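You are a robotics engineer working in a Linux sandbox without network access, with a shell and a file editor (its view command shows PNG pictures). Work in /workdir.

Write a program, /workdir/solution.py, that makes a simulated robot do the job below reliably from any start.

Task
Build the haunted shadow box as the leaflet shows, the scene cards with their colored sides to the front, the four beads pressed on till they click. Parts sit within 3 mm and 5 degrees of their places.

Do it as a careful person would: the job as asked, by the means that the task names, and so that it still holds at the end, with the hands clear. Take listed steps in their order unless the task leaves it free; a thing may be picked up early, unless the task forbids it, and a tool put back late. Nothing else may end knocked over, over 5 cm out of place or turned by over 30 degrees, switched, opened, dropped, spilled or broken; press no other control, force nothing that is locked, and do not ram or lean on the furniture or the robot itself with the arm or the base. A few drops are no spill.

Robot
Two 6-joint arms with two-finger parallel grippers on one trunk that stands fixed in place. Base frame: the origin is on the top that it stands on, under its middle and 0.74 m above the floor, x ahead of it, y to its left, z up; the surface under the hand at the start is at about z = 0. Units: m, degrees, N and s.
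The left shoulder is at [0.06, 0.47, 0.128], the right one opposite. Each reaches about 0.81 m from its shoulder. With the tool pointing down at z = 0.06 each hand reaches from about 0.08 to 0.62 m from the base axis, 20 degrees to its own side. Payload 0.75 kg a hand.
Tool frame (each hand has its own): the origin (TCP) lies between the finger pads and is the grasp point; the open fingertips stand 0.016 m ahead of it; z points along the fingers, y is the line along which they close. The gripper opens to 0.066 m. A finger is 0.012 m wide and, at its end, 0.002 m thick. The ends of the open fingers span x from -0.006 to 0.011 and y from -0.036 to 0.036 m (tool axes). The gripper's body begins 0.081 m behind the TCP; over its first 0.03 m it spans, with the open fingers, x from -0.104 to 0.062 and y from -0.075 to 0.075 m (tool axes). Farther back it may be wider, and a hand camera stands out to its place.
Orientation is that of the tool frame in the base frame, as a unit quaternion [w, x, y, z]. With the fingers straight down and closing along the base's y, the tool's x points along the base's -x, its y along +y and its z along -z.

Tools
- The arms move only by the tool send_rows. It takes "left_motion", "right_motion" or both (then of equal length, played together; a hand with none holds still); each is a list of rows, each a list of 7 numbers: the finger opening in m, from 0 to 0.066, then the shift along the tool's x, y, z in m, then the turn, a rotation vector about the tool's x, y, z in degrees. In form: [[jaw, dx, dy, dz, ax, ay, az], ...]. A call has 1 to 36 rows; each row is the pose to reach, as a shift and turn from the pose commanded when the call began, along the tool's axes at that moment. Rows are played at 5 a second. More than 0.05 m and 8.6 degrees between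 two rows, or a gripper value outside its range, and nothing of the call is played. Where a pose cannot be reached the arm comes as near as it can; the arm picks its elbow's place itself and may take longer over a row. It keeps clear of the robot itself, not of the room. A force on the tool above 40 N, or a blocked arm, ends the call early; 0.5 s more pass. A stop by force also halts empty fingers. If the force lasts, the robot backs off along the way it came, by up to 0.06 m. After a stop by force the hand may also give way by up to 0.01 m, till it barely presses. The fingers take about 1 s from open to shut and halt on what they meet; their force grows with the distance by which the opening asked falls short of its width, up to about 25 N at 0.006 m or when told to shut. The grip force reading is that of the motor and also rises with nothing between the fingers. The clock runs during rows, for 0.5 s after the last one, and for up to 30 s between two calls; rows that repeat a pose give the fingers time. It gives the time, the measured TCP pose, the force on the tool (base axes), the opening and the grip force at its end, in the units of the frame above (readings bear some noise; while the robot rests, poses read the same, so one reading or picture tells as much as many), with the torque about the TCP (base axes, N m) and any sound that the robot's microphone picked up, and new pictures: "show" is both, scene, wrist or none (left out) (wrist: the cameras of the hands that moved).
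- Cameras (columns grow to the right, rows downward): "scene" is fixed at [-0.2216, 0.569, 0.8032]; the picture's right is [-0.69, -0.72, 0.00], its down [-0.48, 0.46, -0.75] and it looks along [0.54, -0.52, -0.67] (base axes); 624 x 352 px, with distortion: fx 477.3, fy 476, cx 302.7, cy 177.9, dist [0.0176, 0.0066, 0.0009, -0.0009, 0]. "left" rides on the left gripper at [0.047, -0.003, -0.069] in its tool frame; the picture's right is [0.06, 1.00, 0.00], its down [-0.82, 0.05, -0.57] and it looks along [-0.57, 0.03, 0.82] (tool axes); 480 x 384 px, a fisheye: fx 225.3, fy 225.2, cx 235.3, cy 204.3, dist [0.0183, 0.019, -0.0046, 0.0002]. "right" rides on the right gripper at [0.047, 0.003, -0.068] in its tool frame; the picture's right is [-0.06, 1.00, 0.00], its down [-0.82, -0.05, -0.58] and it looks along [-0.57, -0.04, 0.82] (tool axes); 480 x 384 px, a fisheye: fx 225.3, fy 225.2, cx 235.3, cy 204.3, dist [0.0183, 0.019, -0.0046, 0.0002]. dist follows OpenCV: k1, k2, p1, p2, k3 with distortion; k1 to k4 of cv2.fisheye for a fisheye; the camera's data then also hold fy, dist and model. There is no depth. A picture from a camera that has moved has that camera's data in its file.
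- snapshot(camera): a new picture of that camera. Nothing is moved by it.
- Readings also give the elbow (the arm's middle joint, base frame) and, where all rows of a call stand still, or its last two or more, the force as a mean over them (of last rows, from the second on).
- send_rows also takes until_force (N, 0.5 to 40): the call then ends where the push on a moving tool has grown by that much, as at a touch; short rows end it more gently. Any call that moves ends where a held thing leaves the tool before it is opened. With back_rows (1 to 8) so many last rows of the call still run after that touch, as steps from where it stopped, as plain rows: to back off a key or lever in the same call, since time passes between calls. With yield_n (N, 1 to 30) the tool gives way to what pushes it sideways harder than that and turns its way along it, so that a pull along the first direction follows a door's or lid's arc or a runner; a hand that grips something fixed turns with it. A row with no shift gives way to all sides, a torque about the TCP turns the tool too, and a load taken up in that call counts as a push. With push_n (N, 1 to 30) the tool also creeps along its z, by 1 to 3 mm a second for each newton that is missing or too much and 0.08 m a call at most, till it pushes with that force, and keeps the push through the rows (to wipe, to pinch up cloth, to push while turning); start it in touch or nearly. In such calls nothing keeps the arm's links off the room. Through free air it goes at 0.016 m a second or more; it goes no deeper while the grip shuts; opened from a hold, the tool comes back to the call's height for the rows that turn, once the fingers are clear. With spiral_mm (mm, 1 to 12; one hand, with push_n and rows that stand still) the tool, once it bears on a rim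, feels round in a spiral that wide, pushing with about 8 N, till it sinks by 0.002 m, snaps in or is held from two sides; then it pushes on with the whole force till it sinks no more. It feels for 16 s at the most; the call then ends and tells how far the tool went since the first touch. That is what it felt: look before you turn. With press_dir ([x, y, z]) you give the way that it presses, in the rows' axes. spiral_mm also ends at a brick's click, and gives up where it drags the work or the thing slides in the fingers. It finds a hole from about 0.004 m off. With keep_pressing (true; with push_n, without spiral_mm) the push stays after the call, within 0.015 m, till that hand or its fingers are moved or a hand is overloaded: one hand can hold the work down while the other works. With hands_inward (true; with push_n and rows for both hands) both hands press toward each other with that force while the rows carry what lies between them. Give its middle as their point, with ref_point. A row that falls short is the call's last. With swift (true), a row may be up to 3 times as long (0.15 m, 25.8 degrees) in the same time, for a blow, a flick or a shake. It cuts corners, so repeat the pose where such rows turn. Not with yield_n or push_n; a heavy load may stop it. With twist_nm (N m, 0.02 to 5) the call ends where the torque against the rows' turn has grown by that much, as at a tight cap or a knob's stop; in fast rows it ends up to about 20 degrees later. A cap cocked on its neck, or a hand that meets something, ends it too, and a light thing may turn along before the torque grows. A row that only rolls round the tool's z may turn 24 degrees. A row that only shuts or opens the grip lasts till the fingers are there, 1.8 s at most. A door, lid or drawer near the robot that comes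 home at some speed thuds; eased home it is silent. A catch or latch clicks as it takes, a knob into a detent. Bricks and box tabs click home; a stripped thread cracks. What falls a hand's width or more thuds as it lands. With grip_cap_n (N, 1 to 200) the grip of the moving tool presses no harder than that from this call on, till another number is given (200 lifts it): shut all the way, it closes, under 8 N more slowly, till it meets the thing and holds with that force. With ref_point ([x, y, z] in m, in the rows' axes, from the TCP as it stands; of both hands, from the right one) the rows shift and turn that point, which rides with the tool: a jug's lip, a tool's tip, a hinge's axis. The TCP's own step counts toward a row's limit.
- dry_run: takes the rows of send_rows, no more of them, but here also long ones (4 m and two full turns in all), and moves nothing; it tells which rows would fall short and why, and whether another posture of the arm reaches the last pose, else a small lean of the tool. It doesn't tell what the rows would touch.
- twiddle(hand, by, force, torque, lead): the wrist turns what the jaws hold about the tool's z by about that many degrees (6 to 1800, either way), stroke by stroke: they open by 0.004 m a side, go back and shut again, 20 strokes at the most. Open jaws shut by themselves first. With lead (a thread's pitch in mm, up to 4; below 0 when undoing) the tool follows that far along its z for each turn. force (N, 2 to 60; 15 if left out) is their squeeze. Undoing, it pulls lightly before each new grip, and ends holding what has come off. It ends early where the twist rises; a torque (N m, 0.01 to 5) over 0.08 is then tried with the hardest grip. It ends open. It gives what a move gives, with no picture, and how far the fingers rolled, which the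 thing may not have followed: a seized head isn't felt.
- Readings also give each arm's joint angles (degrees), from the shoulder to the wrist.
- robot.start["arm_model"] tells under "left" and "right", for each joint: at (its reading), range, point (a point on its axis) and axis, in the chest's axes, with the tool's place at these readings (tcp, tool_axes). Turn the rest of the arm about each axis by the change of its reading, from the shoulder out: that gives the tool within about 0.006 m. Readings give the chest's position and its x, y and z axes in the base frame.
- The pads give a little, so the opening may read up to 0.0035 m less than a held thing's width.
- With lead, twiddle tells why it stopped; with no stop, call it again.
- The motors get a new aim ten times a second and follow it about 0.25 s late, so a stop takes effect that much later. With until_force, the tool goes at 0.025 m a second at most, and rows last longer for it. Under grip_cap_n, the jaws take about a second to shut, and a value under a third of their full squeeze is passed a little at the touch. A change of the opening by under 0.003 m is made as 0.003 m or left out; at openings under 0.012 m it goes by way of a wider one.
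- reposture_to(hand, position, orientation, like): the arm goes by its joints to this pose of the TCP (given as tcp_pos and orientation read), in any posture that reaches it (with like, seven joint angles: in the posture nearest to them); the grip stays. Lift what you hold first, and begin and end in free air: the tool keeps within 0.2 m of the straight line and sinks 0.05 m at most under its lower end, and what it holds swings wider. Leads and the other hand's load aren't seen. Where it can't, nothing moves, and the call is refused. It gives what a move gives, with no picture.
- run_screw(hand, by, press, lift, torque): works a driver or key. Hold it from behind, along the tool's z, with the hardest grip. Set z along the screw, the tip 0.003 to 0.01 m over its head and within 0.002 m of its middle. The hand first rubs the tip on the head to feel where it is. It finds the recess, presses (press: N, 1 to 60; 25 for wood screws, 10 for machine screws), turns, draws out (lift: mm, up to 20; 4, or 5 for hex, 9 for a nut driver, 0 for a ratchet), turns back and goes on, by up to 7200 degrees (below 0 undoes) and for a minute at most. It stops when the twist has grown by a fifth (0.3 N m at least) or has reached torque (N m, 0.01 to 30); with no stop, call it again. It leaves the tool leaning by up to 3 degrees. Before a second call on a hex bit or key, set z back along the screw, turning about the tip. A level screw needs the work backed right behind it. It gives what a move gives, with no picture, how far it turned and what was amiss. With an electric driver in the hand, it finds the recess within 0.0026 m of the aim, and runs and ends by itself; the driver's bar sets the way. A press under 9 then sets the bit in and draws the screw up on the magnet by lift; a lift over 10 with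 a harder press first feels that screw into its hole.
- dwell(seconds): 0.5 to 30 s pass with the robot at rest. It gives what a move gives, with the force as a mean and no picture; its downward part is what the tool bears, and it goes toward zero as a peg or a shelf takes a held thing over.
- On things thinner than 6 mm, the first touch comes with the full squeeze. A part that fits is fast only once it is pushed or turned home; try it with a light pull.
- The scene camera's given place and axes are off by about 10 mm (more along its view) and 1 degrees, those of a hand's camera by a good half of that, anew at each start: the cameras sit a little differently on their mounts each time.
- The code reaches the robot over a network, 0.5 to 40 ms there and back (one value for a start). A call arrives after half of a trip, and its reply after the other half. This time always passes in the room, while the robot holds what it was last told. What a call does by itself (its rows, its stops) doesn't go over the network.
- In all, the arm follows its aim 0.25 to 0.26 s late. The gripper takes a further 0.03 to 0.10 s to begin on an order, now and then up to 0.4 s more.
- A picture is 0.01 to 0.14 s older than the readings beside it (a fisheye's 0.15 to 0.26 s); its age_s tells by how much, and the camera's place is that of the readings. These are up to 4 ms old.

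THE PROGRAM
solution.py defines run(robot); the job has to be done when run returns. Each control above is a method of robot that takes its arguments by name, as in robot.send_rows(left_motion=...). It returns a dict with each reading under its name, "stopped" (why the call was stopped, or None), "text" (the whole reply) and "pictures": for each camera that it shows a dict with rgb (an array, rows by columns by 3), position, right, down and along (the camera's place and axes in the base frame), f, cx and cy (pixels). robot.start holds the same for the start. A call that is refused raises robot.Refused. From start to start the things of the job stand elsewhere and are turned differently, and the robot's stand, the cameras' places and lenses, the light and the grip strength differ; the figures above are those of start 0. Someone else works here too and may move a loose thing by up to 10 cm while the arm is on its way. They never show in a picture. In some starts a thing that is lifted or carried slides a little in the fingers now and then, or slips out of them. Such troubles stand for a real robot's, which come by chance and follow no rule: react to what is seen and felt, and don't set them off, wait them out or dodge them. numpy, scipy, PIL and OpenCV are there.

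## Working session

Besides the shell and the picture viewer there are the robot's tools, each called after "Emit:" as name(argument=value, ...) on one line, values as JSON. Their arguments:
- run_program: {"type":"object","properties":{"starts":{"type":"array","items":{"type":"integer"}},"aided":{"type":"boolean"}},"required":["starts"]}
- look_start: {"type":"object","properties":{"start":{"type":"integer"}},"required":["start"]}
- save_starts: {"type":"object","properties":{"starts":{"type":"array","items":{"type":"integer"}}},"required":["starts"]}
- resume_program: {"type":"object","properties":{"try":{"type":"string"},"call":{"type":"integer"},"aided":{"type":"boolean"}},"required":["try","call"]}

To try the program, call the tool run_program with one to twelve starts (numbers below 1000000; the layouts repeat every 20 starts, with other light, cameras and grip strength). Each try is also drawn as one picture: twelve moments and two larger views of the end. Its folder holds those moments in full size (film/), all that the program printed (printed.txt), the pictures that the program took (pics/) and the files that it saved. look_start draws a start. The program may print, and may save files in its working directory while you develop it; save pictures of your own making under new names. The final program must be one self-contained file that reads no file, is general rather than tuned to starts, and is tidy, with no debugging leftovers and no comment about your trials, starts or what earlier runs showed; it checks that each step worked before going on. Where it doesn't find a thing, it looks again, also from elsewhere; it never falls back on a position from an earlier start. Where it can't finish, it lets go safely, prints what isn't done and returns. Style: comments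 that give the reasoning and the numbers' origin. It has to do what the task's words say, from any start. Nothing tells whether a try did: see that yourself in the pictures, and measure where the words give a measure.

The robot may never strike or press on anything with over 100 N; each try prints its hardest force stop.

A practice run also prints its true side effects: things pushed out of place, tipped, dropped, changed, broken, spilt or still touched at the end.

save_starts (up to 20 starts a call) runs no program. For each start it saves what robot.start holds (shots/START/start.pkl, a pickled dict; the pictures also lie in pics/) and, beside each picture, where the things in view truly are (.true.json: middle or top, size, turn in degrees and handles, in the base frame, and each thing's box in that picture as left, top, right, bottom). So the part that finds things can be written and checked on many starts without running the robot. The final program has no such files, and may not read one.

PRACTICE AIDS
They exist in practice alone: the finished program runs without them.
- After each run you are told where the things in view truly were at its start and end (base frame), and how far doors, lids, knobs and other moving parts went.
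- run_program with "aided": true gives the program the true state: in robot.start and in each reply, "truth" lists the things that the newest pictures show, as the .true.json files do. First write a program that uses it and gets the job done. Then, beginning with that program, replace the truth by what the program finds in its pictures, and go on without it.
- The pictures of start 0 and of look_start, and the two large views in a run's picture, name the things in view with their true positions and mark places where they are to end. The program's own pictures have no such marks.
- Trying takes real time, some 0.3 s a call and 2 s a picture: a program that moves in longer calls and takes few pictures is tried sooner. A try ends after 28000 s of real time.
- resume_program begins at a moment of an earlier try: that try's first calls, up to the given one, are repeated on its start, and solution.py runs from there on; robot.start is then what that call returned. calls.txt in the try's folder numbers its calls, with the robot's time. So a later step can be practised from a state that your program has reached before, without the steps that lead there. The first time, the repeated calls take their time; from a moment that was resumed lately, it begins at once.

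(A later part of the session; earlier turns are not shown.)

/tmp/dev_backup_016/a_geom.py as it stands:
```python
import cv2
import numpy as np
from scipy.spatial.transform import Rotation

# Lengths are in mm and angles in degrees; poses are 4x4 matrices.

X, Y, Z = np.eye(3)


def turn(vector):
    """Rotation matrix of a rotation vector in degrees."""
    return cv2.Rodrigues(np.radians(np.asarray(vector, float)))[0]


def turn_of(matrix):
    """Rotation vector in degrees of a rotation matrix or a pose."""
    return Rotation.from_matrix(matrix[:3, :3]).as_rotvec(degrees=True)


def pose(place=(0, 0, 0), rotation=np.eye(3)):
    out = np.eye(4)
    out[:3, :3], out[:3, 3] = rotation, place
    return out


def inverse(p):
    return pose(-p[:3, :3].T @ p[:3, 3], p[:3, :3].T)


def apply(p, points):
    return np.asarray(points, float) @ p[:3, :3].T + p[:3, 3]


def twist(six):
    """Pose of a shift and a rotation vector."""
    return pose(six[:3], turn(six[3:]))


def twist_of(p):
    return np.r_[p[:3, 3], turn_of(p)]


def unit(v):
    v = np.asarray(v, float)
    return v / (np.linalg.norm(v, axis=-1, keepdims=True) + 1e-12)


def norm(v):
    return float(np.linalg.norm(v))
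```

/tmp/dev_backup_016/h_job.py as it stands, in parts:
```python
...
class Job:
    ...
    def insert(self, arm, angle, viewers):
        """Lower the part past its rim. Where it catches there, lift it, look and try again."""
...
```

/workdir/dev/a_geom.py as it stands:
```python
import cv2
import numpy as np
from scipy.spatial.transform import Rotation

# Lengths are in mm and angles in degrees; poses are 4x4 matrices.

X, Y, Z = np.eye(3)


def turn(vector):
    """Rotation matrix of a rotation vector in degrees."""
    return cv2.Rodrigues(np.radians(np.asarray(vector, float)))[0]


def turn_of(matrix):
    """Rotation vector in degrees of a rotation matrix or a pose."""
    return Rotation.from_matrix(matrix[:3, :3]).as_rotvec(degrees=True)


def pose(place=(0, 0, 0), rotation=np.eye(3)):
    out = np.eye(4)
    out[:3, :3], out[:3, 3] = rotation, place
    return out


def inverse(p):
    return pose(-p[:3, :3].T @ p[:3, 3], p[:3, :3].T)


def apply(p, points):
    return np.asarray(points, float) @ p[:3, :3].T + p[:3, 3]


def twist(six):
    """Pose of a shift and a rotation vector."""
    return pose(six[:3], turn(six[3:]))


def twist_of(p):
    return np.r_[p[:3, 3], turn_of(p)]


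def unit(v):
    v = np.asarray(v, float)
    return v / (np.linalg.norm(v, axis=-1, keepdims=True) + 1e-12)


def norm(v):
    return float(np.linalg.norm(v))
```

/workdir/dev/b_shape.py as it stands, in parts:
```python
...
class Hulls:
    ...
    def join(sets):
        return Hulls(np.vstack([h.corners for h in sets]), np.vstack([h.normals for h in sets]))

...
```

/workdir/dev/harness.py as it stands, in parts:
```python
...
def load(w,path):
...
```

View /workdir/v/a.png

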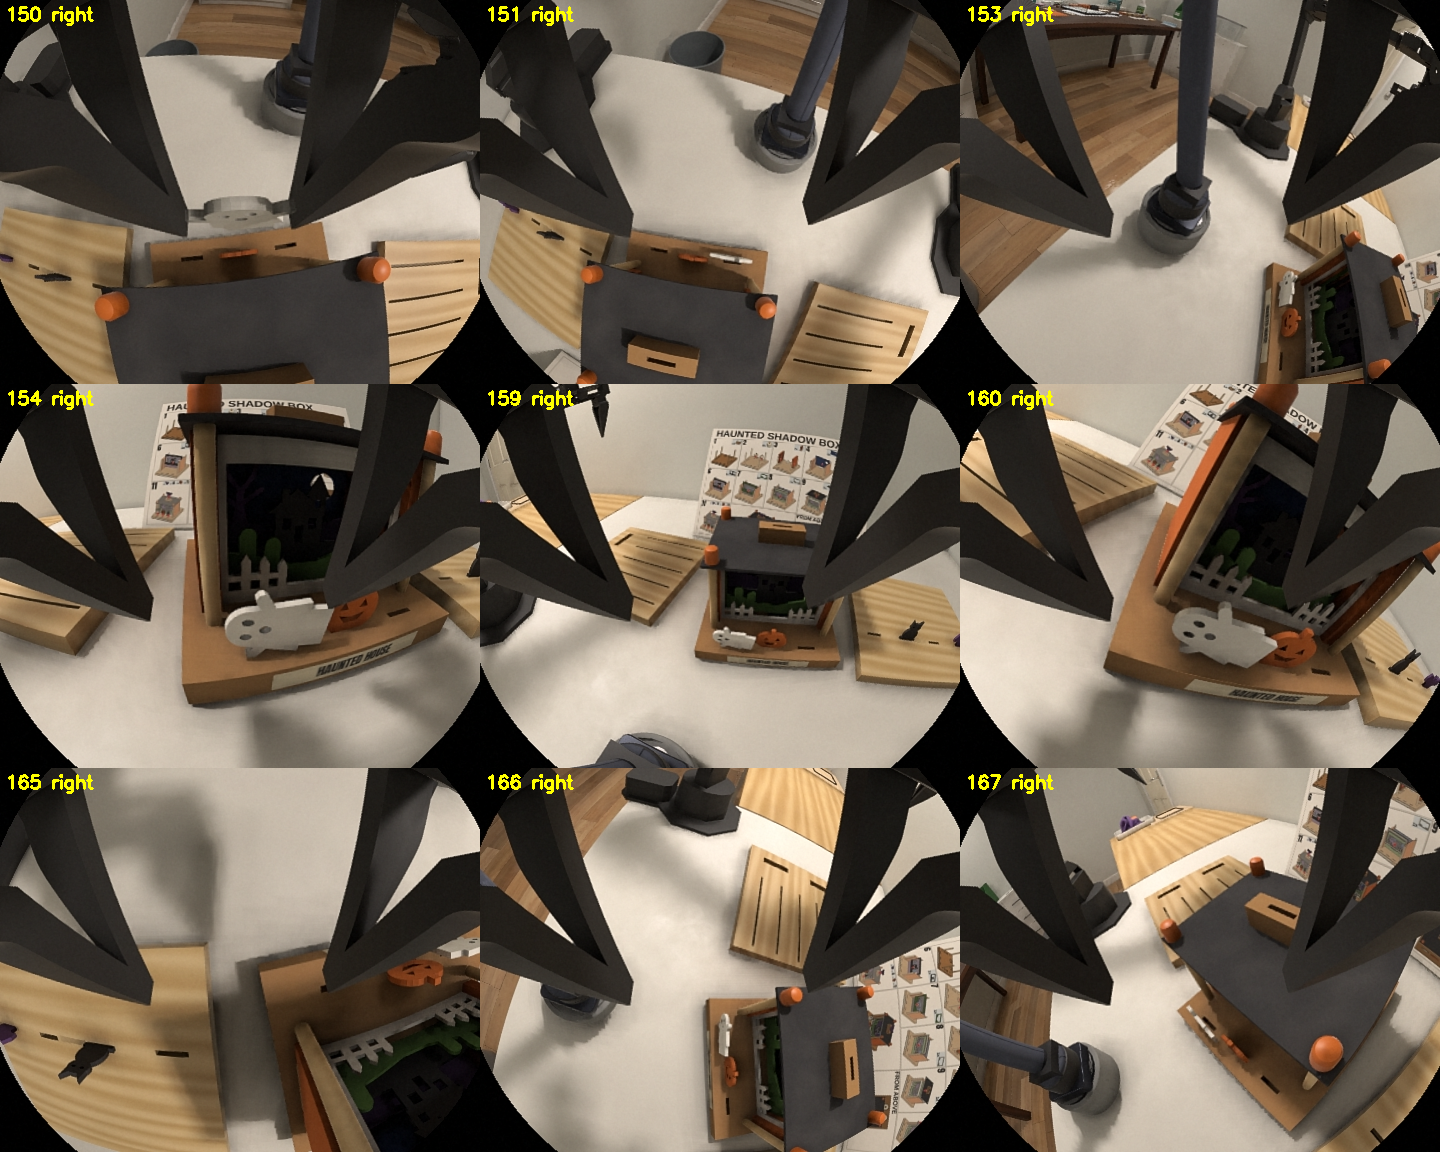

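```bash
cd /workdir; awk '/===== ghost/{f=1} /===== cat/{f=0} f' runs/018_start12/dbg.txt | grep -v "^  \[.*t=\|palm" | cut -c1-150 | sed 's/base:.*pumpkin:[0-9./]*//' | head -130
```

```text
===== ghost
  [479] fit pics [148] tray:0.88/49 cat:1.00/30 bat:0.95/41 ghost:0.95/20
grip ghost 38.0 39.4 32.9
  [485] fit pics [149] base:0.88/40 wall:1.00/9 bead:0.10/10
  [489] fit pics [150, 151] base:0.89/180 wall:0.47/19 wall:0.89/56 purple card:1.00/1 black card:0.80/5 green card:0.50/2 white card:1.00/3 roof:0.96
       pinch [ 0.08  0.01 -0.1   0.4  -0.09  0.57] +- [0.27 0.25 0.48 1.06 0.8  0.65]
ghost: the ghost has slid in the fingers
  [494] fit pics [152, 153] base:0.90/181 wall:0.87/15 wall:0.88/56 purple card:1.00/1 black card:0.20/5 green card:0.50/2 white card:1.00/4 roof:1.00
       pinch [ 0.12 -0.01 -0.07  0.3   0.04  0.39] +- [0.23 0.25 0.39 1.03 0.81 0.58]
  [498] fit pics [154, 155]  ghost:0.69/65
       pinch [-0.16 -0.01  0.16  0.47 -0.06  0.26] +- [0.2  0.25 0.38 1.   0.78 0.52]
hover [ 0.96  0.43 17.54  0.22 -0.26  0.1 ]
probe [ 1.23  0.62 13.83  0.27 -0.31 -0.19]
hover [-0.73 -1.22 18.46 -0.24  0.02 -0.04]
probe [ 0.09 -0.67 13.81  0.16 -0.25  0.05]
hover [ 0.21  0.17 15.93  0.16 -0.2   0.19]
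probe [ 0.93  0.48 13.63  0.25 -0.29  0.07]
hover [-0.48  0.1  16.79  0.01  0.03  0.05]
probe [ 0.03  0.23 13.63  0.22 -0.41 -0.09]
  [518] fit pics [156, 157]  ghost:0.6
       pinch [-0.18  0.    0.12  0.49 -0.86  0.19] +- [0.21 0.24 0.38 0.94 0.72 0.49]
hover [-0.22 -0.81 18.82  0.26  0.16  0.06]
probe [ 0.19 -1.33 13.73  0.23 -0.17  0.27]
hover [ 0.19  2.01 16.82  0.88 -0.12  0.  ]
probe [-0.03  1.82 13.56  0.54 -0.02  0.05]
hover [-0.79  0.02 17.12  0.3   0.12  0.02]
probe [-0.59 -0.75 13.53  0.28 -0.13  0.13]
hover [ 0.34 -0.35 14.91  0.13 -0.11 -0.18]
probe [ 1.96 -0.6  13.15  0.25 -0.39  0.16]
  [537] fit pics [158, 159]  ghost:0.89/54
       pinch [-0.19  0.01  0.16  0.45 -0.45  0.22] +- [0.21 0.24 0.38 0.94 0.77 0.47]
hover [-0.39  0.78 17.26 -0.14  0.09 -0.07]
probe [-0.16  1.29 13.33  0.15 -0.35  0.24]
hover [-0.74 -0.07 17.93  0.38 -0.08  0.05]
probe [-0.83 -0.46 13.4   0.36 -0.06  0.01]
hover [ 0.63  0.78 16.29  0.08  0.01  0.02]
probe [ 1.95  0.5  13.33  0.21 -0.45 -0.08]
hover [-1.03  0.49 16.87 -0.03  0.21  0.1 ]
probe [-0.76  0.79 13.32  0.16 -0.24  0.2 ]
ghost: the ghost does not go in
  [559] fit pics [160, 161] base:0.89/161 wall:0.91/22 wall:0.97/32 purple card:0.30/10 black card:0.55/11 green card:0.92/12 white card:0.92/26 roof:
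       pinch [ 0.4  -0.02 -0.12  1.3  -0.44  0.27] +- [0.23 0.23 0.34 0.82 0.93 0.48]
  [563] fit pics [162, 163] base:0.88/163 wall:0.93/27 wall:0.96/27 purple card:0.00/4 black card:0.80/5 green card:0.75/8 white card:0.93/14 roof:0.5
       pinch [ 0.01  0.08 -0.01  0.77 -0.27  0.17] +- [0.23 0.22 0.36 0.77 0.97 0.47]
hover [-0.32  0.18 16.59  0.23  0.08 -0.04]
probe [ 0.22 -0.29 13.4   0.16 -0.28  0.07]
hover [-0.42 -0.1  17.49  0.2   0.02 -0.07]
probe [ 0.14 -0.95 13.48  0.03 -0.29 -0.  ]
hover [ 0.69  0.   16.97 -0.14 -0.16 -0.11]
probe [ 0.71 -0.08 13.37 -0.01 -0.21 -0.23]
hover [-0.53  0.45 16.46  0.01  0.11 -0.04]
probe [-0.27  1.01 13.64  0.26 -0.38  0.18]
  [585] fit pics [164, 165] base:0.88/169 wall:0.79/28 wall:0.92/26 purple card:0.00/4 black card:0.20/5 green card:0.50/8 white card:1.00/14 roof:0.7
       pinch [-0.02  0.04  0.01  0.63 -0.19  0.2 ] +- [0.23 0.22 0.37 0.74 0.98 0.47]
hover [-0.2  -0.77 17.46  0.32 -0.04 -0.14]
probe [ 0.28 -1.23 13.36  0.33 -0.18 -0.05]
hover [ 0.06  0.94 15.16  0.09 -0.09  0.05]
probe [ 1.1   0.98 13.26  0.05 -0.27 -0.16]
hover [-1.06  0.12 16.54  0.07  0.12  0.06]
probe [-0.45  0.37 13.59  0.28 -0.35  0.01]
hover [ 1.09 -1.72 16.13 -0.28 -0.21  0.16]
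probe [ 0.89 -1.1  13.51 -0.25 -0.15  0.06]
  [604] fit pics [166, 167] base:0.87/163 wall:0.77/30 wall:1.00/22 purple card:0.00/4 black card:0.17/6 green card:0.44/9 white card:1.00/15 roof:0.7
       pinch [-0.12  0.02 -0.09  0.59 -0.17  0.14] +- [0.22 0.21 0.34 0.71 0.98 0.47]
hover [-0.04  1.07 17.53  0.05  0.1  -0.01]
probe [ 0.4   1.07 13.28  0.21 -0.38  0.06]
hover [-0.78 -1.6  17.33  0.12 -0.11 -0.08]
probe [-1.1  -1.48 13.4   0.06 -0.07 -0.2 ]
hover [ 1.06  1.56 16.07  0.26 -0.1   0.01]
probe [ 1.27  1.35 13.36  0.34 -0.22 -0.2 ]
hover [-1.11  0.2  18.16  0.22  0.01  0.23]
probe [-1.44 -0.67 13.21  0.04  0.02  0.22]
ghost: the ghost does not go in
  [625] fit pics [168, 169] base:0.90/116 wall:0.92/13 wall:0.97/31 white card:1.00/2 roof:0.96/125 bead:0.58/24 bead:0.79/24 bead:0.79/24 bead:0.75/2
ghost: the ghost has slid in the fingers
  [628] fit pics [170] 
  [631] fit pics [171] base:0.93/108 wall:0.88/33 roof:1.00/80 bead:0.76/17 bead:0.68/22 bead:0.65/17
  [634] fit pics [172, 173]  ghost:0.78/58
       pinch [ 0.11 -0.09 -1.7   0.54 -0.71  0.07] +- [0.24 0.23 0.58 0.77 0.45 0.44]
ghost: the ghost is not seen in the fingers
  [639] fit pics [174, 175] base:0.97/168 wall:0.84/19 wall:0.96/56 black card:0.75/8 green card:0.17/6 white card:1.00/10 roof:0.96/49 bead:1.00/15 b
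       pinch [ 0.04 -0.03 -0.26  0.12  0.04  0.41] +- [0.22 0.26 0.53 0.92 0.53 0.5 ]
  [644] fit pics [176, 177] base:0.89/158 wall:0.94/17 wall:0.97/59 black card:0.75/8 green card:0.00/7 white card:0.83/18 roof:1.00/44 bead:0.87/15 b
hover [ 0.8  -0.4  17.12 -0.01 -0.25 -0.02]
probe [ 0.92 -1.92 11.75 -0.3  -0.28 -0.16]
rocked [ 0.4   0.01 11.7   0.22 -0.17  0.02]
hover [ 0.03  0.05 17.15  0.51 -0.11  0.02]
probe [ 0.5   1.32 11.84  0.52 -0.21  0.12]
rocked [ 0.44 -0.07 11.6   0.38 -0.18 -0.14]
hover [ 0.41 -0.06 16.3  -0.24 -0.15 -0.04]
probe [ 0.72  0.02 11.69  0.11 -0.2  -0.26]
rocked [ 0.57  0.24 11.7   0.23 -0.19 -0.07]
hover [-0.23  0.2  17.52 -0.02 -0.14 -0.05]
probe [ 0.56  0.04 11.8  -0.   -0.27  0.13]
rocked [ 0.4   0.51 11.71  0.25 -0.29 -0.08]
  [668] fit pics [178, 179] base:0.86/160 wall:1.00/16 wall:0.96/57 black card:0.75/8 green card:0.00/5 white card:0.86/14 roof:0.93/46 bead:0.93/15 b
       pinch [ 0.17 -0.03 -0.16  0.27  0.43  0.15] +- [0.18 0.28 0.43 0.95 0.47 0.46]
hover [ 0.14 -0.65 17.29  0.12 -0.39 -0.09]
probe [ 0.64 -1.66 14.05 -0.11 -0.45 -0.18]
hover [ 0.67  0.01 17.27 -0.28 -0.34 -0.11]
probe [ 1.4   0.47 13.91  0.24 -0.46  0.07]
hover [-0.82 -0.26 17.78  0.14 -0.04  0.  ]
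probe [ 0.37 -0.33 13.9   0.21 -0.4   0.23]
hover [ 0.91 -0.2  15.89  0.17 -0.31  0.03]
probe [ 2.15 -0.41 13.79  0.17 -0.55 -0.22]
  [689] fit pics [180, 181] base:0.88/156 wall:1.00/17 wall:0.96/57 black card:0.88/8 green card:0.50/6 white card:0.71/17 roof:0.98/45 bead:0.93/15 b
       pinch [-0.   -0.05 -0.09  0.99 -0.08  0.6 ] +- [0.13 0.25 0.42 0.78 0.22 0.48]
hover [-0.23  0.98 16.92 -0.11 -0.13 -0.08]
probe [ 0.58  0.61 13.63 -0.01 -0.46 -0.03]
hover [-0.35 -1.55 16.87 -0.37 -0.02  0.06]
probe [ 0.78 -1.25 13.6   0.29 -0.5  -0.2 ]
hover [ 1.11  0.97 17.36  0.14 -0.36  0.16]
probe [ 2.41  0.71 13.55  0.22 -0.7  -0.19]
hover [-1.07  0.54 17.83  0.4  -0.07 -0.13]
probe [-0.5   0.34 15.54  0.4  -0.4  -0.04]
ghost: the ghost does not go in
  [709] fit pics [182, 183] base:0.85/183 candle:0.57/7 wall:1.00/21 wall:0.98/49 white card:0.50/4 roof:0.85/105 bead:0.62/24 bead:0.76/21 bead:0.76/
       pinch [-0.22 -0.01 -0.08  0.88 -2.65  0.19] +- [0.15 0.21 0.46 0.7  0.26 0.46]
  [714] fit pics [184, 185] base:0.80/181 candle:0.57/7 wall:0.96/28 wall:0.84/51 black card:1.00/2 green card:0.00/4 white card:0.50/10 roof:0.83/93 
       pinch [-0.04  0.05  0.27  0.62 -0.47  0.19] +- [0.13 0.19 0.46 0.66 0.22 0.44]
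hover [-0.15  0.02 15.92  0.43  0.06 -0.26]
probe [ 0.01 -1.79  8.02 -0.28 -0.04 -0.14]
  [720] fit pics [186, 187] base:0.83/161 candle:0.71/7 wall:0.83/23 wall:0.83/48 purple card:1.00/1 black card:1.00/2 green card:0.00/2 white card:0.
       pinch [-0.15  0.04  0.32  0.06 -0.62  0.17] +- [0.14 0.18 0.45 0.73 0.47 0.45]
seen [-0.01 -1.82  1.22 -0.11  0.32 -0.14]
  [725] fit pics [188, 189] base:0.84/204 candle:0.57/7 wall:0.88/32 wall:1.00/50 black card:1.00/2 green card:0.25/4 white card:0.82/22 roof:0.81/95 
       ghost [ 0.06 -0.3  -0.75 -0.04  0.35 -0.63] +- [0.31 0.28 0.45 0.6  0.55 0.54]
end [-0.03 -0.31 -0.75 -0.04  0.35 -0.63] (np.float64(0.9178082191780822), 73) 0.4951288352536861
checkpoint 16 call 725
```

```bash
cd /workdir; cat dev/c_parts.py; for d in runs/018_start*; do echo "$d: $(grep -B3 'has slid' $d/dbg.txt | grep pinch | cut -c1-70 | tr '\n' ' ')"; done
```

```text
from b_shape import *

# The kit's dimensions, measured in pictures. In each frame x runs to the back, y to the left and z up;
# a part's origin lies in the middle of the face that it rests on.
BOARD, DECK = 19, 22  # heights of the rack and the tray, and of the base's top
POST_TOP, PIN_TOP = 133, 146
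POSTS = [(x, y) for x in (60, -60) for y in (80, -80)]
TENON = 14  # the length of tenons and tabs, and the depth of slots and sockets
CARD_HEIGHT, WALL_HEIGHT = 108, 110
CARD_COLOURS = ("blue", "purple", "black", "green", "white")  # the leaflet's order, back to front

# Each figure's colour, and the left half of its outline (y, z) from the foot to the crown.
FIGURES = {
    "bat": ("purple", [(14, 0), (15, 8), (22, 12), (27, 10), (28.8, 17.5), (25, 27), (14, 23), (6, 19), (4, 29), (2, 24)]),
    "ghost": ("white", [(16, 0), (13, 19), (17, 21), (19.7, 25), (17.5, 28.7), (12, 25), (10.5, 33.5), (7.5, 38), (3, 40.2)]),
    "pumpkin": ("orange", [(12.5, 0), (16.5, 4), (19, 9), (19.7, 14), (19, 19), (16.5, 24), (13, 27.5), (8, 29), (2.7, 28),
                           (2.7, 35)]),
    "cat": ("black", [(15, 0), (15, 5), (12, 5.5), (12.5, 10), (12, 16), (8.5, 24), (9.6, 30), (8.7, 43), (4, 36.7)]),
}


def base_shape():
    shape = Shape(box((-105, -100, 0), (105, 100, DECK)), *(box((x - 5, y - 5, 0), (x + 5, y + 5, POST_TOP)) for x, y in POSTS),
                  *(box((x - 3, y - 3, POST_TOP), (x + 3, y + 3, PIN_TOP)) for x, y in POSTS))
    shape.block((-105, -100, 0), (105, 100, DECK), "brown", 8, foot=False)
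    for side in (-1, 1):
        shape.slot((0, 80 * side, DECK), 30.35, 7.2, "brown")
        shape.ring(np.array((79, 32 * side, DECK)), 19, "brown", 24, hole=True, dark=1)
    for y in (-52, 0, 52):
        shape.slot((-85, y, DECK), 2.2, 12.35, "brown")
    for x, y in POSTS:
        shape.rod(np.array((x, y, DECK)), POST_TOP - DECK, 5, "wood", 14)
        shape.rod(np.array((x, y, POST_TOP + 1)), 8, 3, "wood", 3)
        shape.column((x, y, DECK), 5, POST_TOP - DECK)
        shape.solid((x - 2.3, y - 2.3, POST_TOP), (x + 2.3, y + 2.3, PIN_TOP - 1))
    shape.mark([-95, -60, -30, 0, 30, 55, 95], [-92, -60, -30, 0, 30, 60, 92], [DECK], Z, "brown")
    return shape.done()


def board_shape(half_x, half_y):
    shape = Shape(box((-half_x, -half_y, 0), (half_x, half_y, BOARD)))
    shape.block((-half_x, -half_y, 0), (half_x, half_y, BOARD), "wood", 10, foot=False)
    shape.mark(np.linspace(-1, 1, 5) * (half_x - 8), np.linspace(-1, 1, 5) * (half_y - 8), [BOARD], Z, "wood")
    return shape.done()


def candle_shape():
    shape = Shape(box((-17, -17, 0), (17, 17, 25)), box((-4, -4, 25), (4, 4, 44)))
    shape.rod(np.zeros(3), 25, 18, "white", 6)
    shape.ring(25 * Z, 18, "white")
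    shape.ring(np.zeros(3), 18, "white", face=-Z)
    shape.rod(30 * Z, 6, 4, "flame", 2)
    shape.column((0, 0, 0), 18, 25)
    shape.solid((-2.5, -2.5, 25), (2.5, 2.5, 43))
    shape.mark([-10, 10], [-10, 10], [25], Z, "white")
    shape.mark([0], [0], [43.5], Z, "flame")
    return shape.done()


def wall_shape():
    """The grooves face -y. They are 3.6 wide and 6 deep, and flare to 7.6 at the top. The tenon's end tapers."""
    top = WALL_HEIGHT
    shape = Shape(box((-50, -7, 0), (50, 7, top)), box((-30, -7, -TENON), (30, 7, 0)))
    shape.edge((-50, 7, top), (50, 7, top), Z, Y, "orange")
    for k in (-1, 1):
        shape.edge((50 * k, -7, top), (50 * k, 7, top), Z, k * X, "orange", 4)
        shape.edge((50 * k, -7, 0), (50 * k, 7, 0), -Z, k * X, "orange", 4)
        shape.edge((-29.4, 6.4 * k, -TENON), (29.4, 6.4 * k, -TENON), -Z, k * Y, "wood", 3)
        shape.edge((29.4 * k, -6.4, -TENON), (29.4 * k, 6.4, -TENON), -Z, k * X, "wood", 3)
        for j in (-1, 1):
            shape.edge((50 * k, 7 * j, 0), (50 * k, 7 * j, top), k * X, j * Y, "orange", 6, width=14)
            shape.edge((50 * k, 7 * j, 0), (0, 7 * j, 0), -Z, j * Y, "orange")
            shape.edge((30 * k, 7 * j, 0), (30 * k, 7 * j, 2 - TENON), k * X, j * Y, "wood", 3, width=14)
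    for x in range(-40, 41, 20):
        for k in (-1, 1):
            shape.edge((x + 1.8 * k, -7, 5), (x + 1.8 * k, -7, top - 12), -Y, -k * X, "orange", 14, dark=1)
            shape.edge((x + 3.8 * k, -7, top), (x + 3.8 * k, -1, top), Z, -k * X, "orange", 4, dark=1)
            shape.edge((x + 3.8 * k, -7, top), (x + 10 * k, -7, top), Z, -Y, "orange", 4)
        shape.edge((x - 3.8, -1, top), (x + 3.8, -1, top), Z, -Y, "orange", 4, dark=1)
    shape.solid((-50, -7, 0), (50, 7, top))
    shape.solid((-29.4, -6.4, -TENON), (29.4, 6.4, 0))
    for k in (-1, 1):
        shape.mark([-30, -10, 10, 30], [7 * k], [20, 55, 90], k * Y, "orange")
    shape.mark([-40, -20, 0, 20, 40], [3], [top], Z, "orange")
    return shape.done()


def card_shape(colour):
    """The coloured side faces -x. All but the blue card are frames, 12 wide at the sides and 16 at the top."""
    top = CARD_HEIGHT
    shape = Shape(box((-1.5, -78, 0), (1.5, 78, top)))
    shape.block((-1.5, -78, 0), (1.5, 78, top), colour, 6, solid=colour == "blue")
    if colour != "blue":
        shape.plate([(66, 50), (66, 92), (-66, 92), (-66, 50)], 1.5, colour, 7, hole=True, closed=False)
        for low, high in (((-78, 0), (-66, top)), ((66, 0), (78, top)), ((-78, 92), (78, top)), ((-78, 0), (78, 20))):
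            shape.solid((-1.5, *low), (1.5, *high))
    shape.mark([-1.5], np.arange(-70, 71, 14), [top - 8], -X, colour)
    shape.mark([-1.5], [-72, 72], [30, 50, 70], -X, colour)
    shape.mark([0], np.arange(-70, 71, 14), [top], Z, colour)
    return shape.done()


def roof_shape():
    shape = Shape(box((-70, -92, 0), (70, 92, 4)), box((-10, -30, 4), (10, 30, 26)))
    shape.block((-70, -92, 0), (70, 92, 4), "slate", 8, foot=False)
    shape.block((-10, -30, 4), (10, 30, 26), "brown", 4)
    shape.slot((0, 0, 26), 2.2, 12.35, "brown")
    for x, y in POSTS:
        shape.ring(np.array([x, y, 4]), 3.9, "slate", 8, hole=True)
    shape.mark([-55, -30, 30, 55], [-70, -45, 0, 45, 70], [4], Z, "slate")
    shape.mark([-6, 6], [-22, 0, 22], [26], Z, "brown")
    return shape.done()


def bead_shape():
    shape = Shape(box((-7.5, -7.5, 0), (7.5, 7.5, 18)))
    shape.rod(np.zeros(3), 15, 7.8, "orange", 5)
    shape.ring(np.zeros(3), 7.8, "orange", 14, face=-Z)
    shape.ring(15.5 * Z, 7.7, "orange", 14)
    shape.column((0, 0, 0), 7.6, 16)
    shape.mark([-3, 3], [-3, 3], [17.5], Z, "orange")
    return shape.done()


def figure_shape(name):
    paint, half = FIGURES[name]
    half = [(12, -TENON), (12, 0)] + half
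    (wide, waist), high = max(half), max(z for _, z in half)
    crown = max(y for y, z in half if z > high - 9)
    shape = Shape(box((-2, -12, -TENON), (2, 12, 0)), box((-2, -wide, 0), (2, wide, waist + 4)),
                  box((-2, -wide, waist + 4), (2, wide, high), (-2, -crown), (2, crown)))
    shape.plate(half + [(-y, z) for y, z in half[::-1]], 2, paint)
    shape.solid((-2, -11.5, -TENON), (2, 11.5, 19))
    shape.solid((-2, -7, 19), (2, 7, half[-1][1] - 2))
    for k in (-1, 1):
        shape.mark([2 * k], [-8, 0, 8], [3, 13], k * X, paint)
    return shape.done()


# A finger, with y measured outward from where its tip touches. The corners of its hull:
FINGER = np.array([(8.3, 0, 16.7), (-1.6, 0, 16.7), (8.3, 2, 16.7), (-1.6, 2, 16.7), (-27.7, 7.2, -55), (21.5, 31.1, -50),
                   (-27.7, 33, -55), (28, 9, -55), (28, 34, -57), (19, 4.5, -35)])


def finger_shape(side):
    """The edges of a finger that its hand's camera sees against the background."""
    mirror = np.array([1, side, 1])
    shape = Shape(mirror * box((-31, 1.5, -55), (26, 33, 16.7), (-2, 0), (8.5, 2)), mirror * box((-33, 1.5, -82), (28, 33, -55)))
    shape.edge((8.25, 0, 16.69), (-1.55, 0, 16.69), -side * Y, Z, "black", 2.2)
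    shape.edge((-1.55, 0, 16.69), mirror * (-23.73, 6.13, -44.25), -side * Y, 0.3 * Z - X, "black", 4.2)
    shape.edge(mirror * (8.25, 1.94, 16.69), mirror * (17.53, 22.38, -30), X + 0.3 * Z, side * Y - 0.3 * X, "black", 3.3)
    shape.mark([3], [2 * side], [10, 0, -10], X - side * Y, "black")
    for z in range(16, -55, -12):
        depth = 22 - z
        corners = mirror * np.array([(-1.6 - 0.36 * depth, 0.08 * depth, z - 12), (8.3 + 0.2 * depth, 2 + 0.44 * depth, z)])
        shape.solid(corners.min(0), corners.max(0))
    return shape.done()


def palm_shape():
    """The rail of the fingers, the camera on +x, the bracket on -x and the wrist."""
    shape = Shape(box((-24, -76, -110), (22, 76, -80)), box((22, -10, -98), (62, 10, -74)), box((-70, -28, -120), (-22, 28, -81)),
                  box((-112, -24, -146), (-55, 24, -95)), box((-55, -22, -140), (22, 22, -110)), box((-36, -36, -232), (36, 36, -140)))
    for corners in shape.hulls.corners:
        shape.solid(corners.min(0), corners.max(0))
    return shape.done()


def room_hulls():
    """The table, the robot's mast, which leans back from its foot, and the wall 650 to the right."""
    return Hulls([box((-500, -1000, -500), (1500, 1000, 0)), box((-52, -52, 0), (52, 52, 100)),
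                  box((-35, -32, 100), (32, 32, 560), (-180, -32), (-105, 32)), box((-500, -1000, 0), (1500, -644, 1500))])


def leaflet_hulls(foot):
    """The leaflet leans back by 25 degrees and is 400 wide and 270 high; this allows for its turn and shift."""
    return Hulls(box((foot, -290, 0), (foot + 300, 270, 285), (foot + 115, -290), (foot + 300, 270)))
runs/018_start10: 
runs/018_start11: 
runs/018_start12:        pinch [ 3.97  0.11  2.82 -0.44  0.56  0.03] +- [0.2  0.17 0.35         pinch [ 0.08  0.01 -0.1   0.4  -0.09  0.57] +- [0.27 0.25 0.48  
runs/018_start13: 
runs/018_start14:        pinch [-0.01 -0.04  0.03 -0.04 -0.46  0.  ] +- [0.25 0.2  0.34         pinch [-0.16 -0.01  0.21 -0.1  -0.    0.62] +- [0.62 0.3  1.13  
runs/018_start15: 
runs/018_start16: 
runs/018_start17:        pinch [ 0.15 -0.03 -0.09  0.17  0.73 -0.04] +- [0.35 0.19 0.4   
runs/018_start18: 
runs/018_start2: 
runs/018_start7:        pinch [ 4.2   0.03 -0.33  0.13 -2.31  0.01] +- [0.3  0.07 0.23         pinch [-0.16 -0.03  0.13 -0.25  0.88 -0.  ] +- [0.36 0.19 0.35  
runs/018_start8: 
```

```bash
cd /workdir; python3 - <<'E'
import pickle,sys
sys.path.insert(0,'dev')
from a_geom import *
np.set_printoptions(precision=1,suppress=True)
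L=pickle.load(open('runs/018_start12/log.pkl','rb'))
for i in list(range(148,190,2)):
    t=L[i]['truth'];g=[x for x in t if 'ghost' in x['name']];b=[x for x in t if 'base' in x['name']]
    P=dict(L[i]['poses']);o=inverse(P['base'])@P['ghost']
    if g: print(i,g[0]['centre'],g[0]['yaw'],g[0]['tilt'],g[0]['foot_top_z'],'| est',twist_of(o),np.degrees(np.arccos(o[2,2])).round(1), b and b[0]['yaw'])
E
cd dev; cat t_zoom.py; python3 - <<'E'
import cv2,numpy as np
r='/workdir/runs/018_start12/fit/'
import glob
ims=[cv2.imread(glob.glob(r+f'{i:03d}_*')[0]) for i in (154,155,166,167)]
print(ims[0].shape)
ims=[cv2.resize(i,(720,576)) for i in ims]
cv2.imwrite('/workdir/v/a.png',np.vstack([np.hstack(ims[:2]),np.hstack(ims[2:])]))
E
```

```text
148 [0.326, -0.352, 0.032] -90.0 0 [0.006, 0.059] | est [  46.1 -303.9   19.     0.    -0.    11.7] 0.0 -102.0
150 [0.271, 0.025, 0.075] -101.0 10 [0.045, 0.105] | est [-82.   52.1  61.6   1.6  -5.   -0.7] 5.2 -102.0
152 [0.269, 0.025, 0.077] -101.0 9 [0.048, 0.106] | est [-85.1  52.   63.2   0.3  -0.3  -0.4] 0.4 -102.0
154 [0.268, 0.025, 0.053] -101.0 9 [0.024, 0.082] | est [-85.9  51.5  39.3   0.4   0.1  -0.2] 0.4 -102.0
156 [0.268, 0.026, 0.057] -101.0 9 [0.028, 0.086] | est [-86.5  52.3  42.9   0.8   0.8   0. ] 1.1 -102.0
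158 [0.269, 0.024, 0.054] -101.0 8 [0.025, 0.083] | est [-85.5  51.3  40.1   0.4   0.5  -0. ] 0.7 -102.0
160 [0.269, 0.025, 0.077] -101.0 9 [0.049, 0.106] | est [-85.3  52.5  63.4   1.2   0.6   0.1] 1.4 -102.0
162 [0.269, 0.025, 0.055] -101.0 8 [0.026, 0.083] | est [-85.1  52.8  40.8   1.    0.3   0.3] 1.0 -102.0
164 [0.268, 0.024, 0.056] -101.0 7 [0.028, 0.084] | est [-85.5  51.9  41.9   0.8  -0.1   0.3] 0.8 -102.0
166 [0.269, 0.025, 0.057] -101.0 7 [0.029, 0.085] | est [-84.8  52.4  42.5   0.4   0.1   0.2] 0.4 -102.0
168 [0.267, 0.052, 0.287] 172.0 107 [0.266, 0.307] | est [-99.9  95.7 291.2  86.4  62.9 -25. ] 105.6 -102.0
170 [0.163, 0.09, 0.183] -132.0 80 [0.164, 0.201] | est [-217.5  103.7  177.6   45.4   60.4    4.8] 75.5 -102.0
172 [0.27, 0.025, 0.08] -102.0 6 [0.051, 0.108] | est [-86.2  52.4  65.4   0.6   0.7  -0. ] 0.9 -102.0
174 [0.271, 0.024, 0.078] -102.0 6 [0.049, 0.106] | est [-84.1  52.3  64.4   0.7  -2.   -0.6] 2.1 -102.0
176 [0.269, 0.023, 0.055] -101.0 5 [0.026, 0.083] | est [-86.3  50.2  40.6   0.1   0.3   0. ] 0.3 -102.0
178 [0.271, 0.024, 0.055] -102.0 5 [0.027, 0.084] | est [-84.6  51.7  41.8   0.4  -0.5  -0.2] 0.7 -102.0
180 [0.268, 0.024, 0.053] -102.0 10 [0.025, 0.081] | est [-89.4  52.9  40.5   3.3   8.2   0.2] 8.9 -102.0
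182 [0.27, 0.024, 0.075] -102.0 7 [0.046, 0.104] | est [-86.7  52.5  62.8   1.    2.6   0. ] 2.8 -102.0
184 [0.271, 0.024, 0.055] -102.0 5 [0.026, 0.083] | est [-84.9  52.6  41.9   1.1   0.5   0.2] 1.2 -102.0
186 [0.271, 0.022, 0.036] -102.0 4 [0.008, 0.064] | est [-84.9  50.2  23.2  -0.1   0.3  -0.1] 0.3 -102.0
188 [0.271, 0.023, 0.035] -102.0 0 [0.009, 0.062] | est [-84.9  51.7  21.3  -0.    0.3  -0.6] 0.3 -102.0
import sys,pickle,numpy as np,cv2
L=pickle.load(open(sys.argv[1]+'/log.pkl','rb'));items=eval(sys.argv[2]);cols=int(sys.argv[3])
ims=[]
for i,x,y,r in items:
    im=np.ascontiguousarray(L[i]['rgb'][::-1,::-1]);s=300/r
    im=cv2.warpAffine(im,np.array([[s,0,300-s*x],[0,s,300-s*y]]),(600,600),flags=cv2.INTER_CUBIC);im=np.clip((im/255.)**.8*290,0,255).astype(np.uint8);cv2.putText(im,f"{i} {L[i]['hand']}",(5,20),0,.6,(255,255,0),2);ims.append(im)
while len(ims)%cols: ims.append(ims[0]*0)
cv2.imwrite('/workdir/v/a.png',np.vstack([np.hstack(ims[i:i+cols]) for i in range(0,len(ims),cols)])[:,:,::-1])
(768, 960, 3)
```

View /workdir/v/a.png

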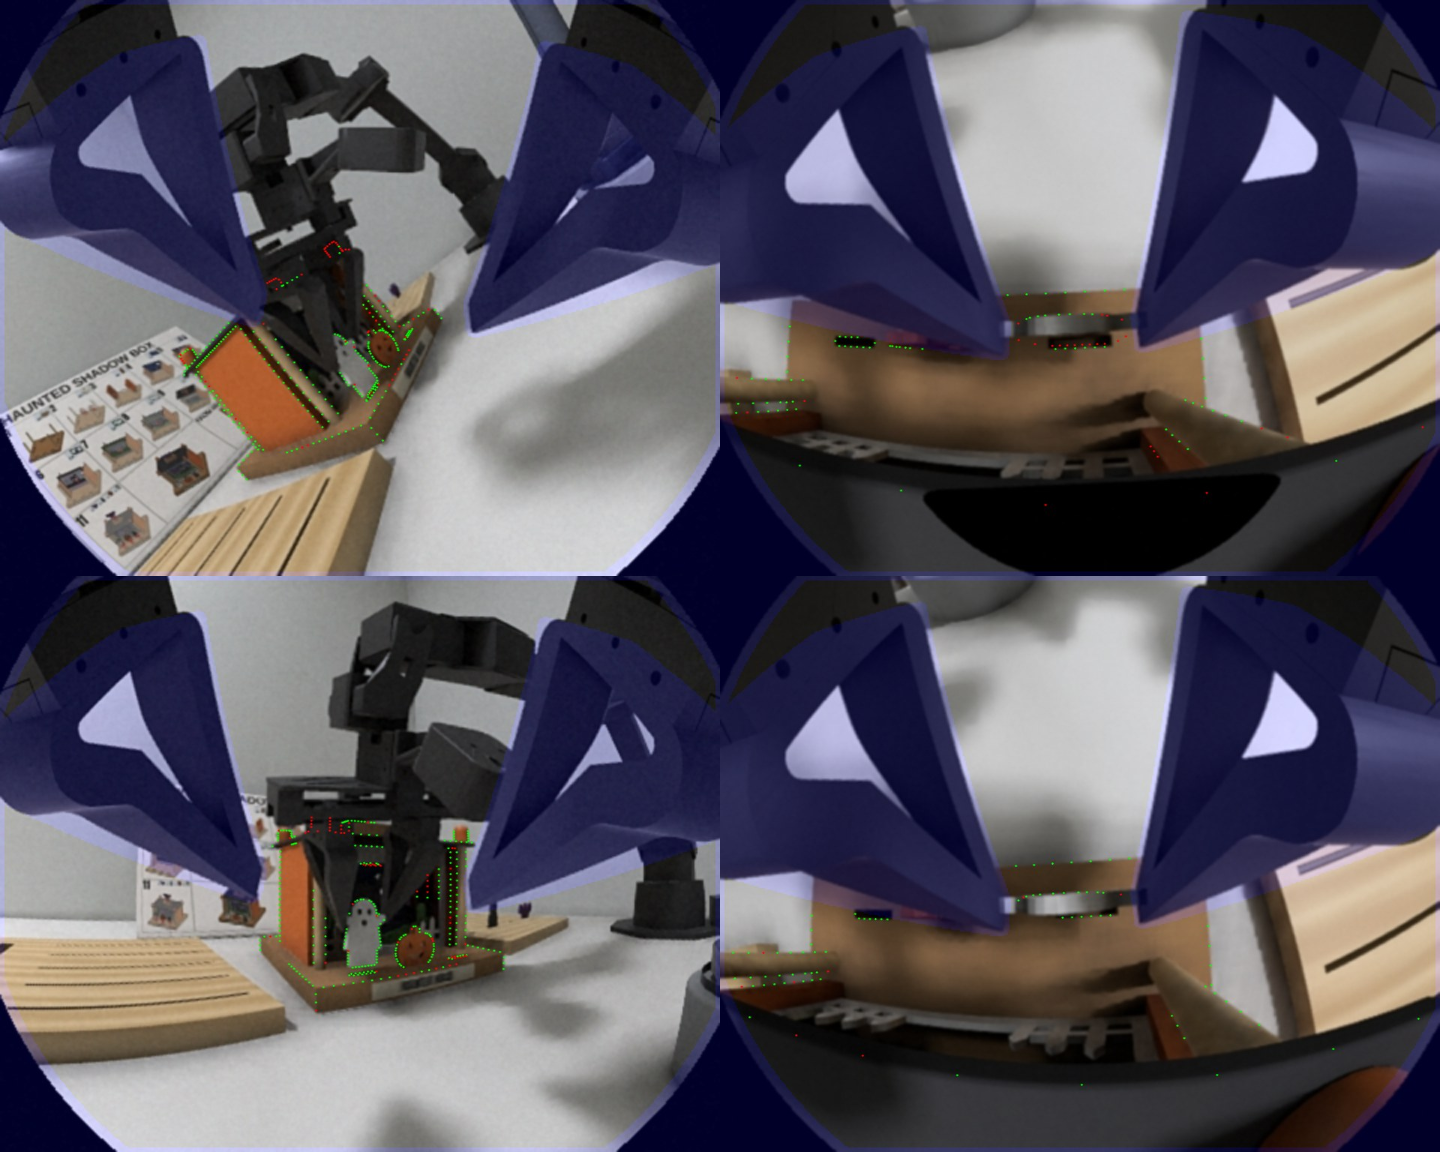

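```bash
cd /workdir; cat > dev/t_held.py <<'E'
import pickle,sys,glob,re
sys.path.insert(0,'/workdir/dev')
from a_geom import *
np.set_printoptions(precision=1,suppress=True)
for d in sorted(glob.glob(f'/workdir/runs/{sys.argv[1]}_start*')):
    L=pickle.load(open(d+'/log.pkl','rb'));print(d.split('/')[-1])
    for name in sys.argv[2].split(','):
        out=[]
        for i,p in enumerate(L):
            if 'poses' not in p or not p['truth']: continue
            P=dict(p['poses']);g=[x for x in p['truth'] if name in x['name']];o=inverse(P['base'])@P[name]
            tools=[t for n,t in p['poses'] if n=='palm'];t=tools[p['hand']=='right'];rel=inverse(P[name])@t
            if g and norm(rel[:3,3])<50 and p['opening']<45 and norm(o[:2,3])<130:
                out.append(f"{g[0]['tilt']}/{np.degrees(np.arccos(min(1,o[2,2]))):.0f}(j{p['opening']:.1f})");lean=np.degrees(np.arccos(-rel[2,2]))
        if out: print('   ',name,f'lean {lean:.0f}',' '.join(out[:7]))
E
python3 dev/t_held.py 018 ghost,pumpkin,cat; grep -h -c "^hover" runs/018*/dbg.txt | tr '\n' ' '
```

```text
018_start10
    ghost lean 16 9/1(j37.5)
    pumpkin lean 32 0/0(j37.9) 0/0(j37.9) 0/0(j37.9)
018_start11
    ghost lean 16 1/1(j38.0) 1/1(j38.0) 1/0(j38.0) 1/0(j38.0)
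    pumpkin lean 45 1/2(j38.0) 3/0(j38.0) 3/0(j38.0)
    cat lean 15 2/2(j18.6) 1/0(j18.6) 1/0(j18.6)
018_start12
    ghost lean 41 10/5(j37.3) 9/0(j37.3) 9/0(j37.3) 9/1(j37.3) 8/1(j37.3) 9/1(j37.3) 8/1(j37.3)
    pumpkin lean 24 0/1(j37.7) 0/0(j37.7) 0/0(j37.7)
    cat lean 17 0/1(j18.6) 0/0(j18.6) 0/0(j18.6)
018_start13
    ghost lean 16 2/1(j37.8) 1/1(j37.8) 1/0(j37.8) 0/0(j37.8)
    pumpkin lean 24 98/98(j3.2) 100/100(j2.9) 0/0(j37.8) 0/0(j37.8) 0/0(j37.8)
    cat lean 16 1/1(j18.6) 0/0(j18.6) 0/0(j18.6)
018_start14
    ghost lean 16 2/1(j37.8) 1/0(j37.8) 1/0(j37.8) 0/0(j37.8)
    pumpkin lean 23 0/1(j37.8) 1/0(j37.8) 1/0(j37.8)
    cat lean 17 1/1(j18.6) 1/3(j18.6) 1/5(j18.6) 100/100(j18.6) 1/1(j18.6) 0/0(j18.6) 0/0(j18.6)
018_start15
    ghost lean 16 1/1(j38.0) 0/0(j38.0) 0/0(j38.0) 0/0(j38.0)
    pumpkin lean 24 0/0(j37.7) 0/0(j37.7) 0/0(j37.7)
    cat lean 16 0/1(j18.6) 1/0(j18.6) 0/0(j18.6)
018_start16
    ghost lean 15 0/1(j38.0) 0/0(j38.0) 1/0(j38.0)
    pumpkin lean 24 98/98(j3.4) 100/100(j2.8) 6/6(j37.2) 102/102(j37.2) 100/100(j2.8) 0/1(j37.8) 0/1(j37.8)
    cat lean 26 1/1(j18.6) 1/0(j18.6) 10/10(j18.6) 0/1(j18.6)
018_start17
    ghost lean 17 0/1(j38.0) 0/1(j38.0) 0/0(j38.0)
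    pumpkin lean 31 0/0(j37.7) 0/0(j37.7) 0/0(j37.7)
    cat lean 16 1/0(j18.6) 1/0(j18.6) 0/0(j18.6)
018_start18
    ghost lean 25 2/3(j38.0) 0/0(j38.0) 0/0(j38.0) 0/0(j38.0)
    pumpkin lean 31 1/1(j37.8) 1/0(j37.8) 1/0(j37.8)
    cat lean 16 1/1(j18.5) 0/0(j18.5) 0/0(j18.5)
018_start2
    ghost lean 16 2/2(j38.0) 0/0(j38.0) 0/0(j38.0) 0/0(j38.0)
    pumpkin lean 24 0/1(j38.0) 0/0(j38.0) 0/0(j38.0)
    cat lean 16 1/0(j18.6) 1/0(j18.6) 1/0(j18.6)
018_start7
    ghost lean 16 2/1(j37.9) 1/1(j37.9) 0/0(j37.9) 0/0(j37.9)
    pumpkin lean 23 1/1(j37.7) 0/0(j37.7) 0/0(j37.7)
    cat lean 15 0/1(j18.5) 1/0(j18.5) 1/0(j18.5)
018_start8
    ghost lean 16 2/1(j38.0) 0/0(j38.0) 0/0(j38.0) 0/0(j38.0)
    pumpkin lean 32 0/1(j37.7) 0/0(j37.7) 0/0(j37.7)
    cat lean 15 1/1(j18.6) 0/0(j18.6) 0/0(j18.6)
19 22 54 19 24 18 22 21 19 18 19 21 
```

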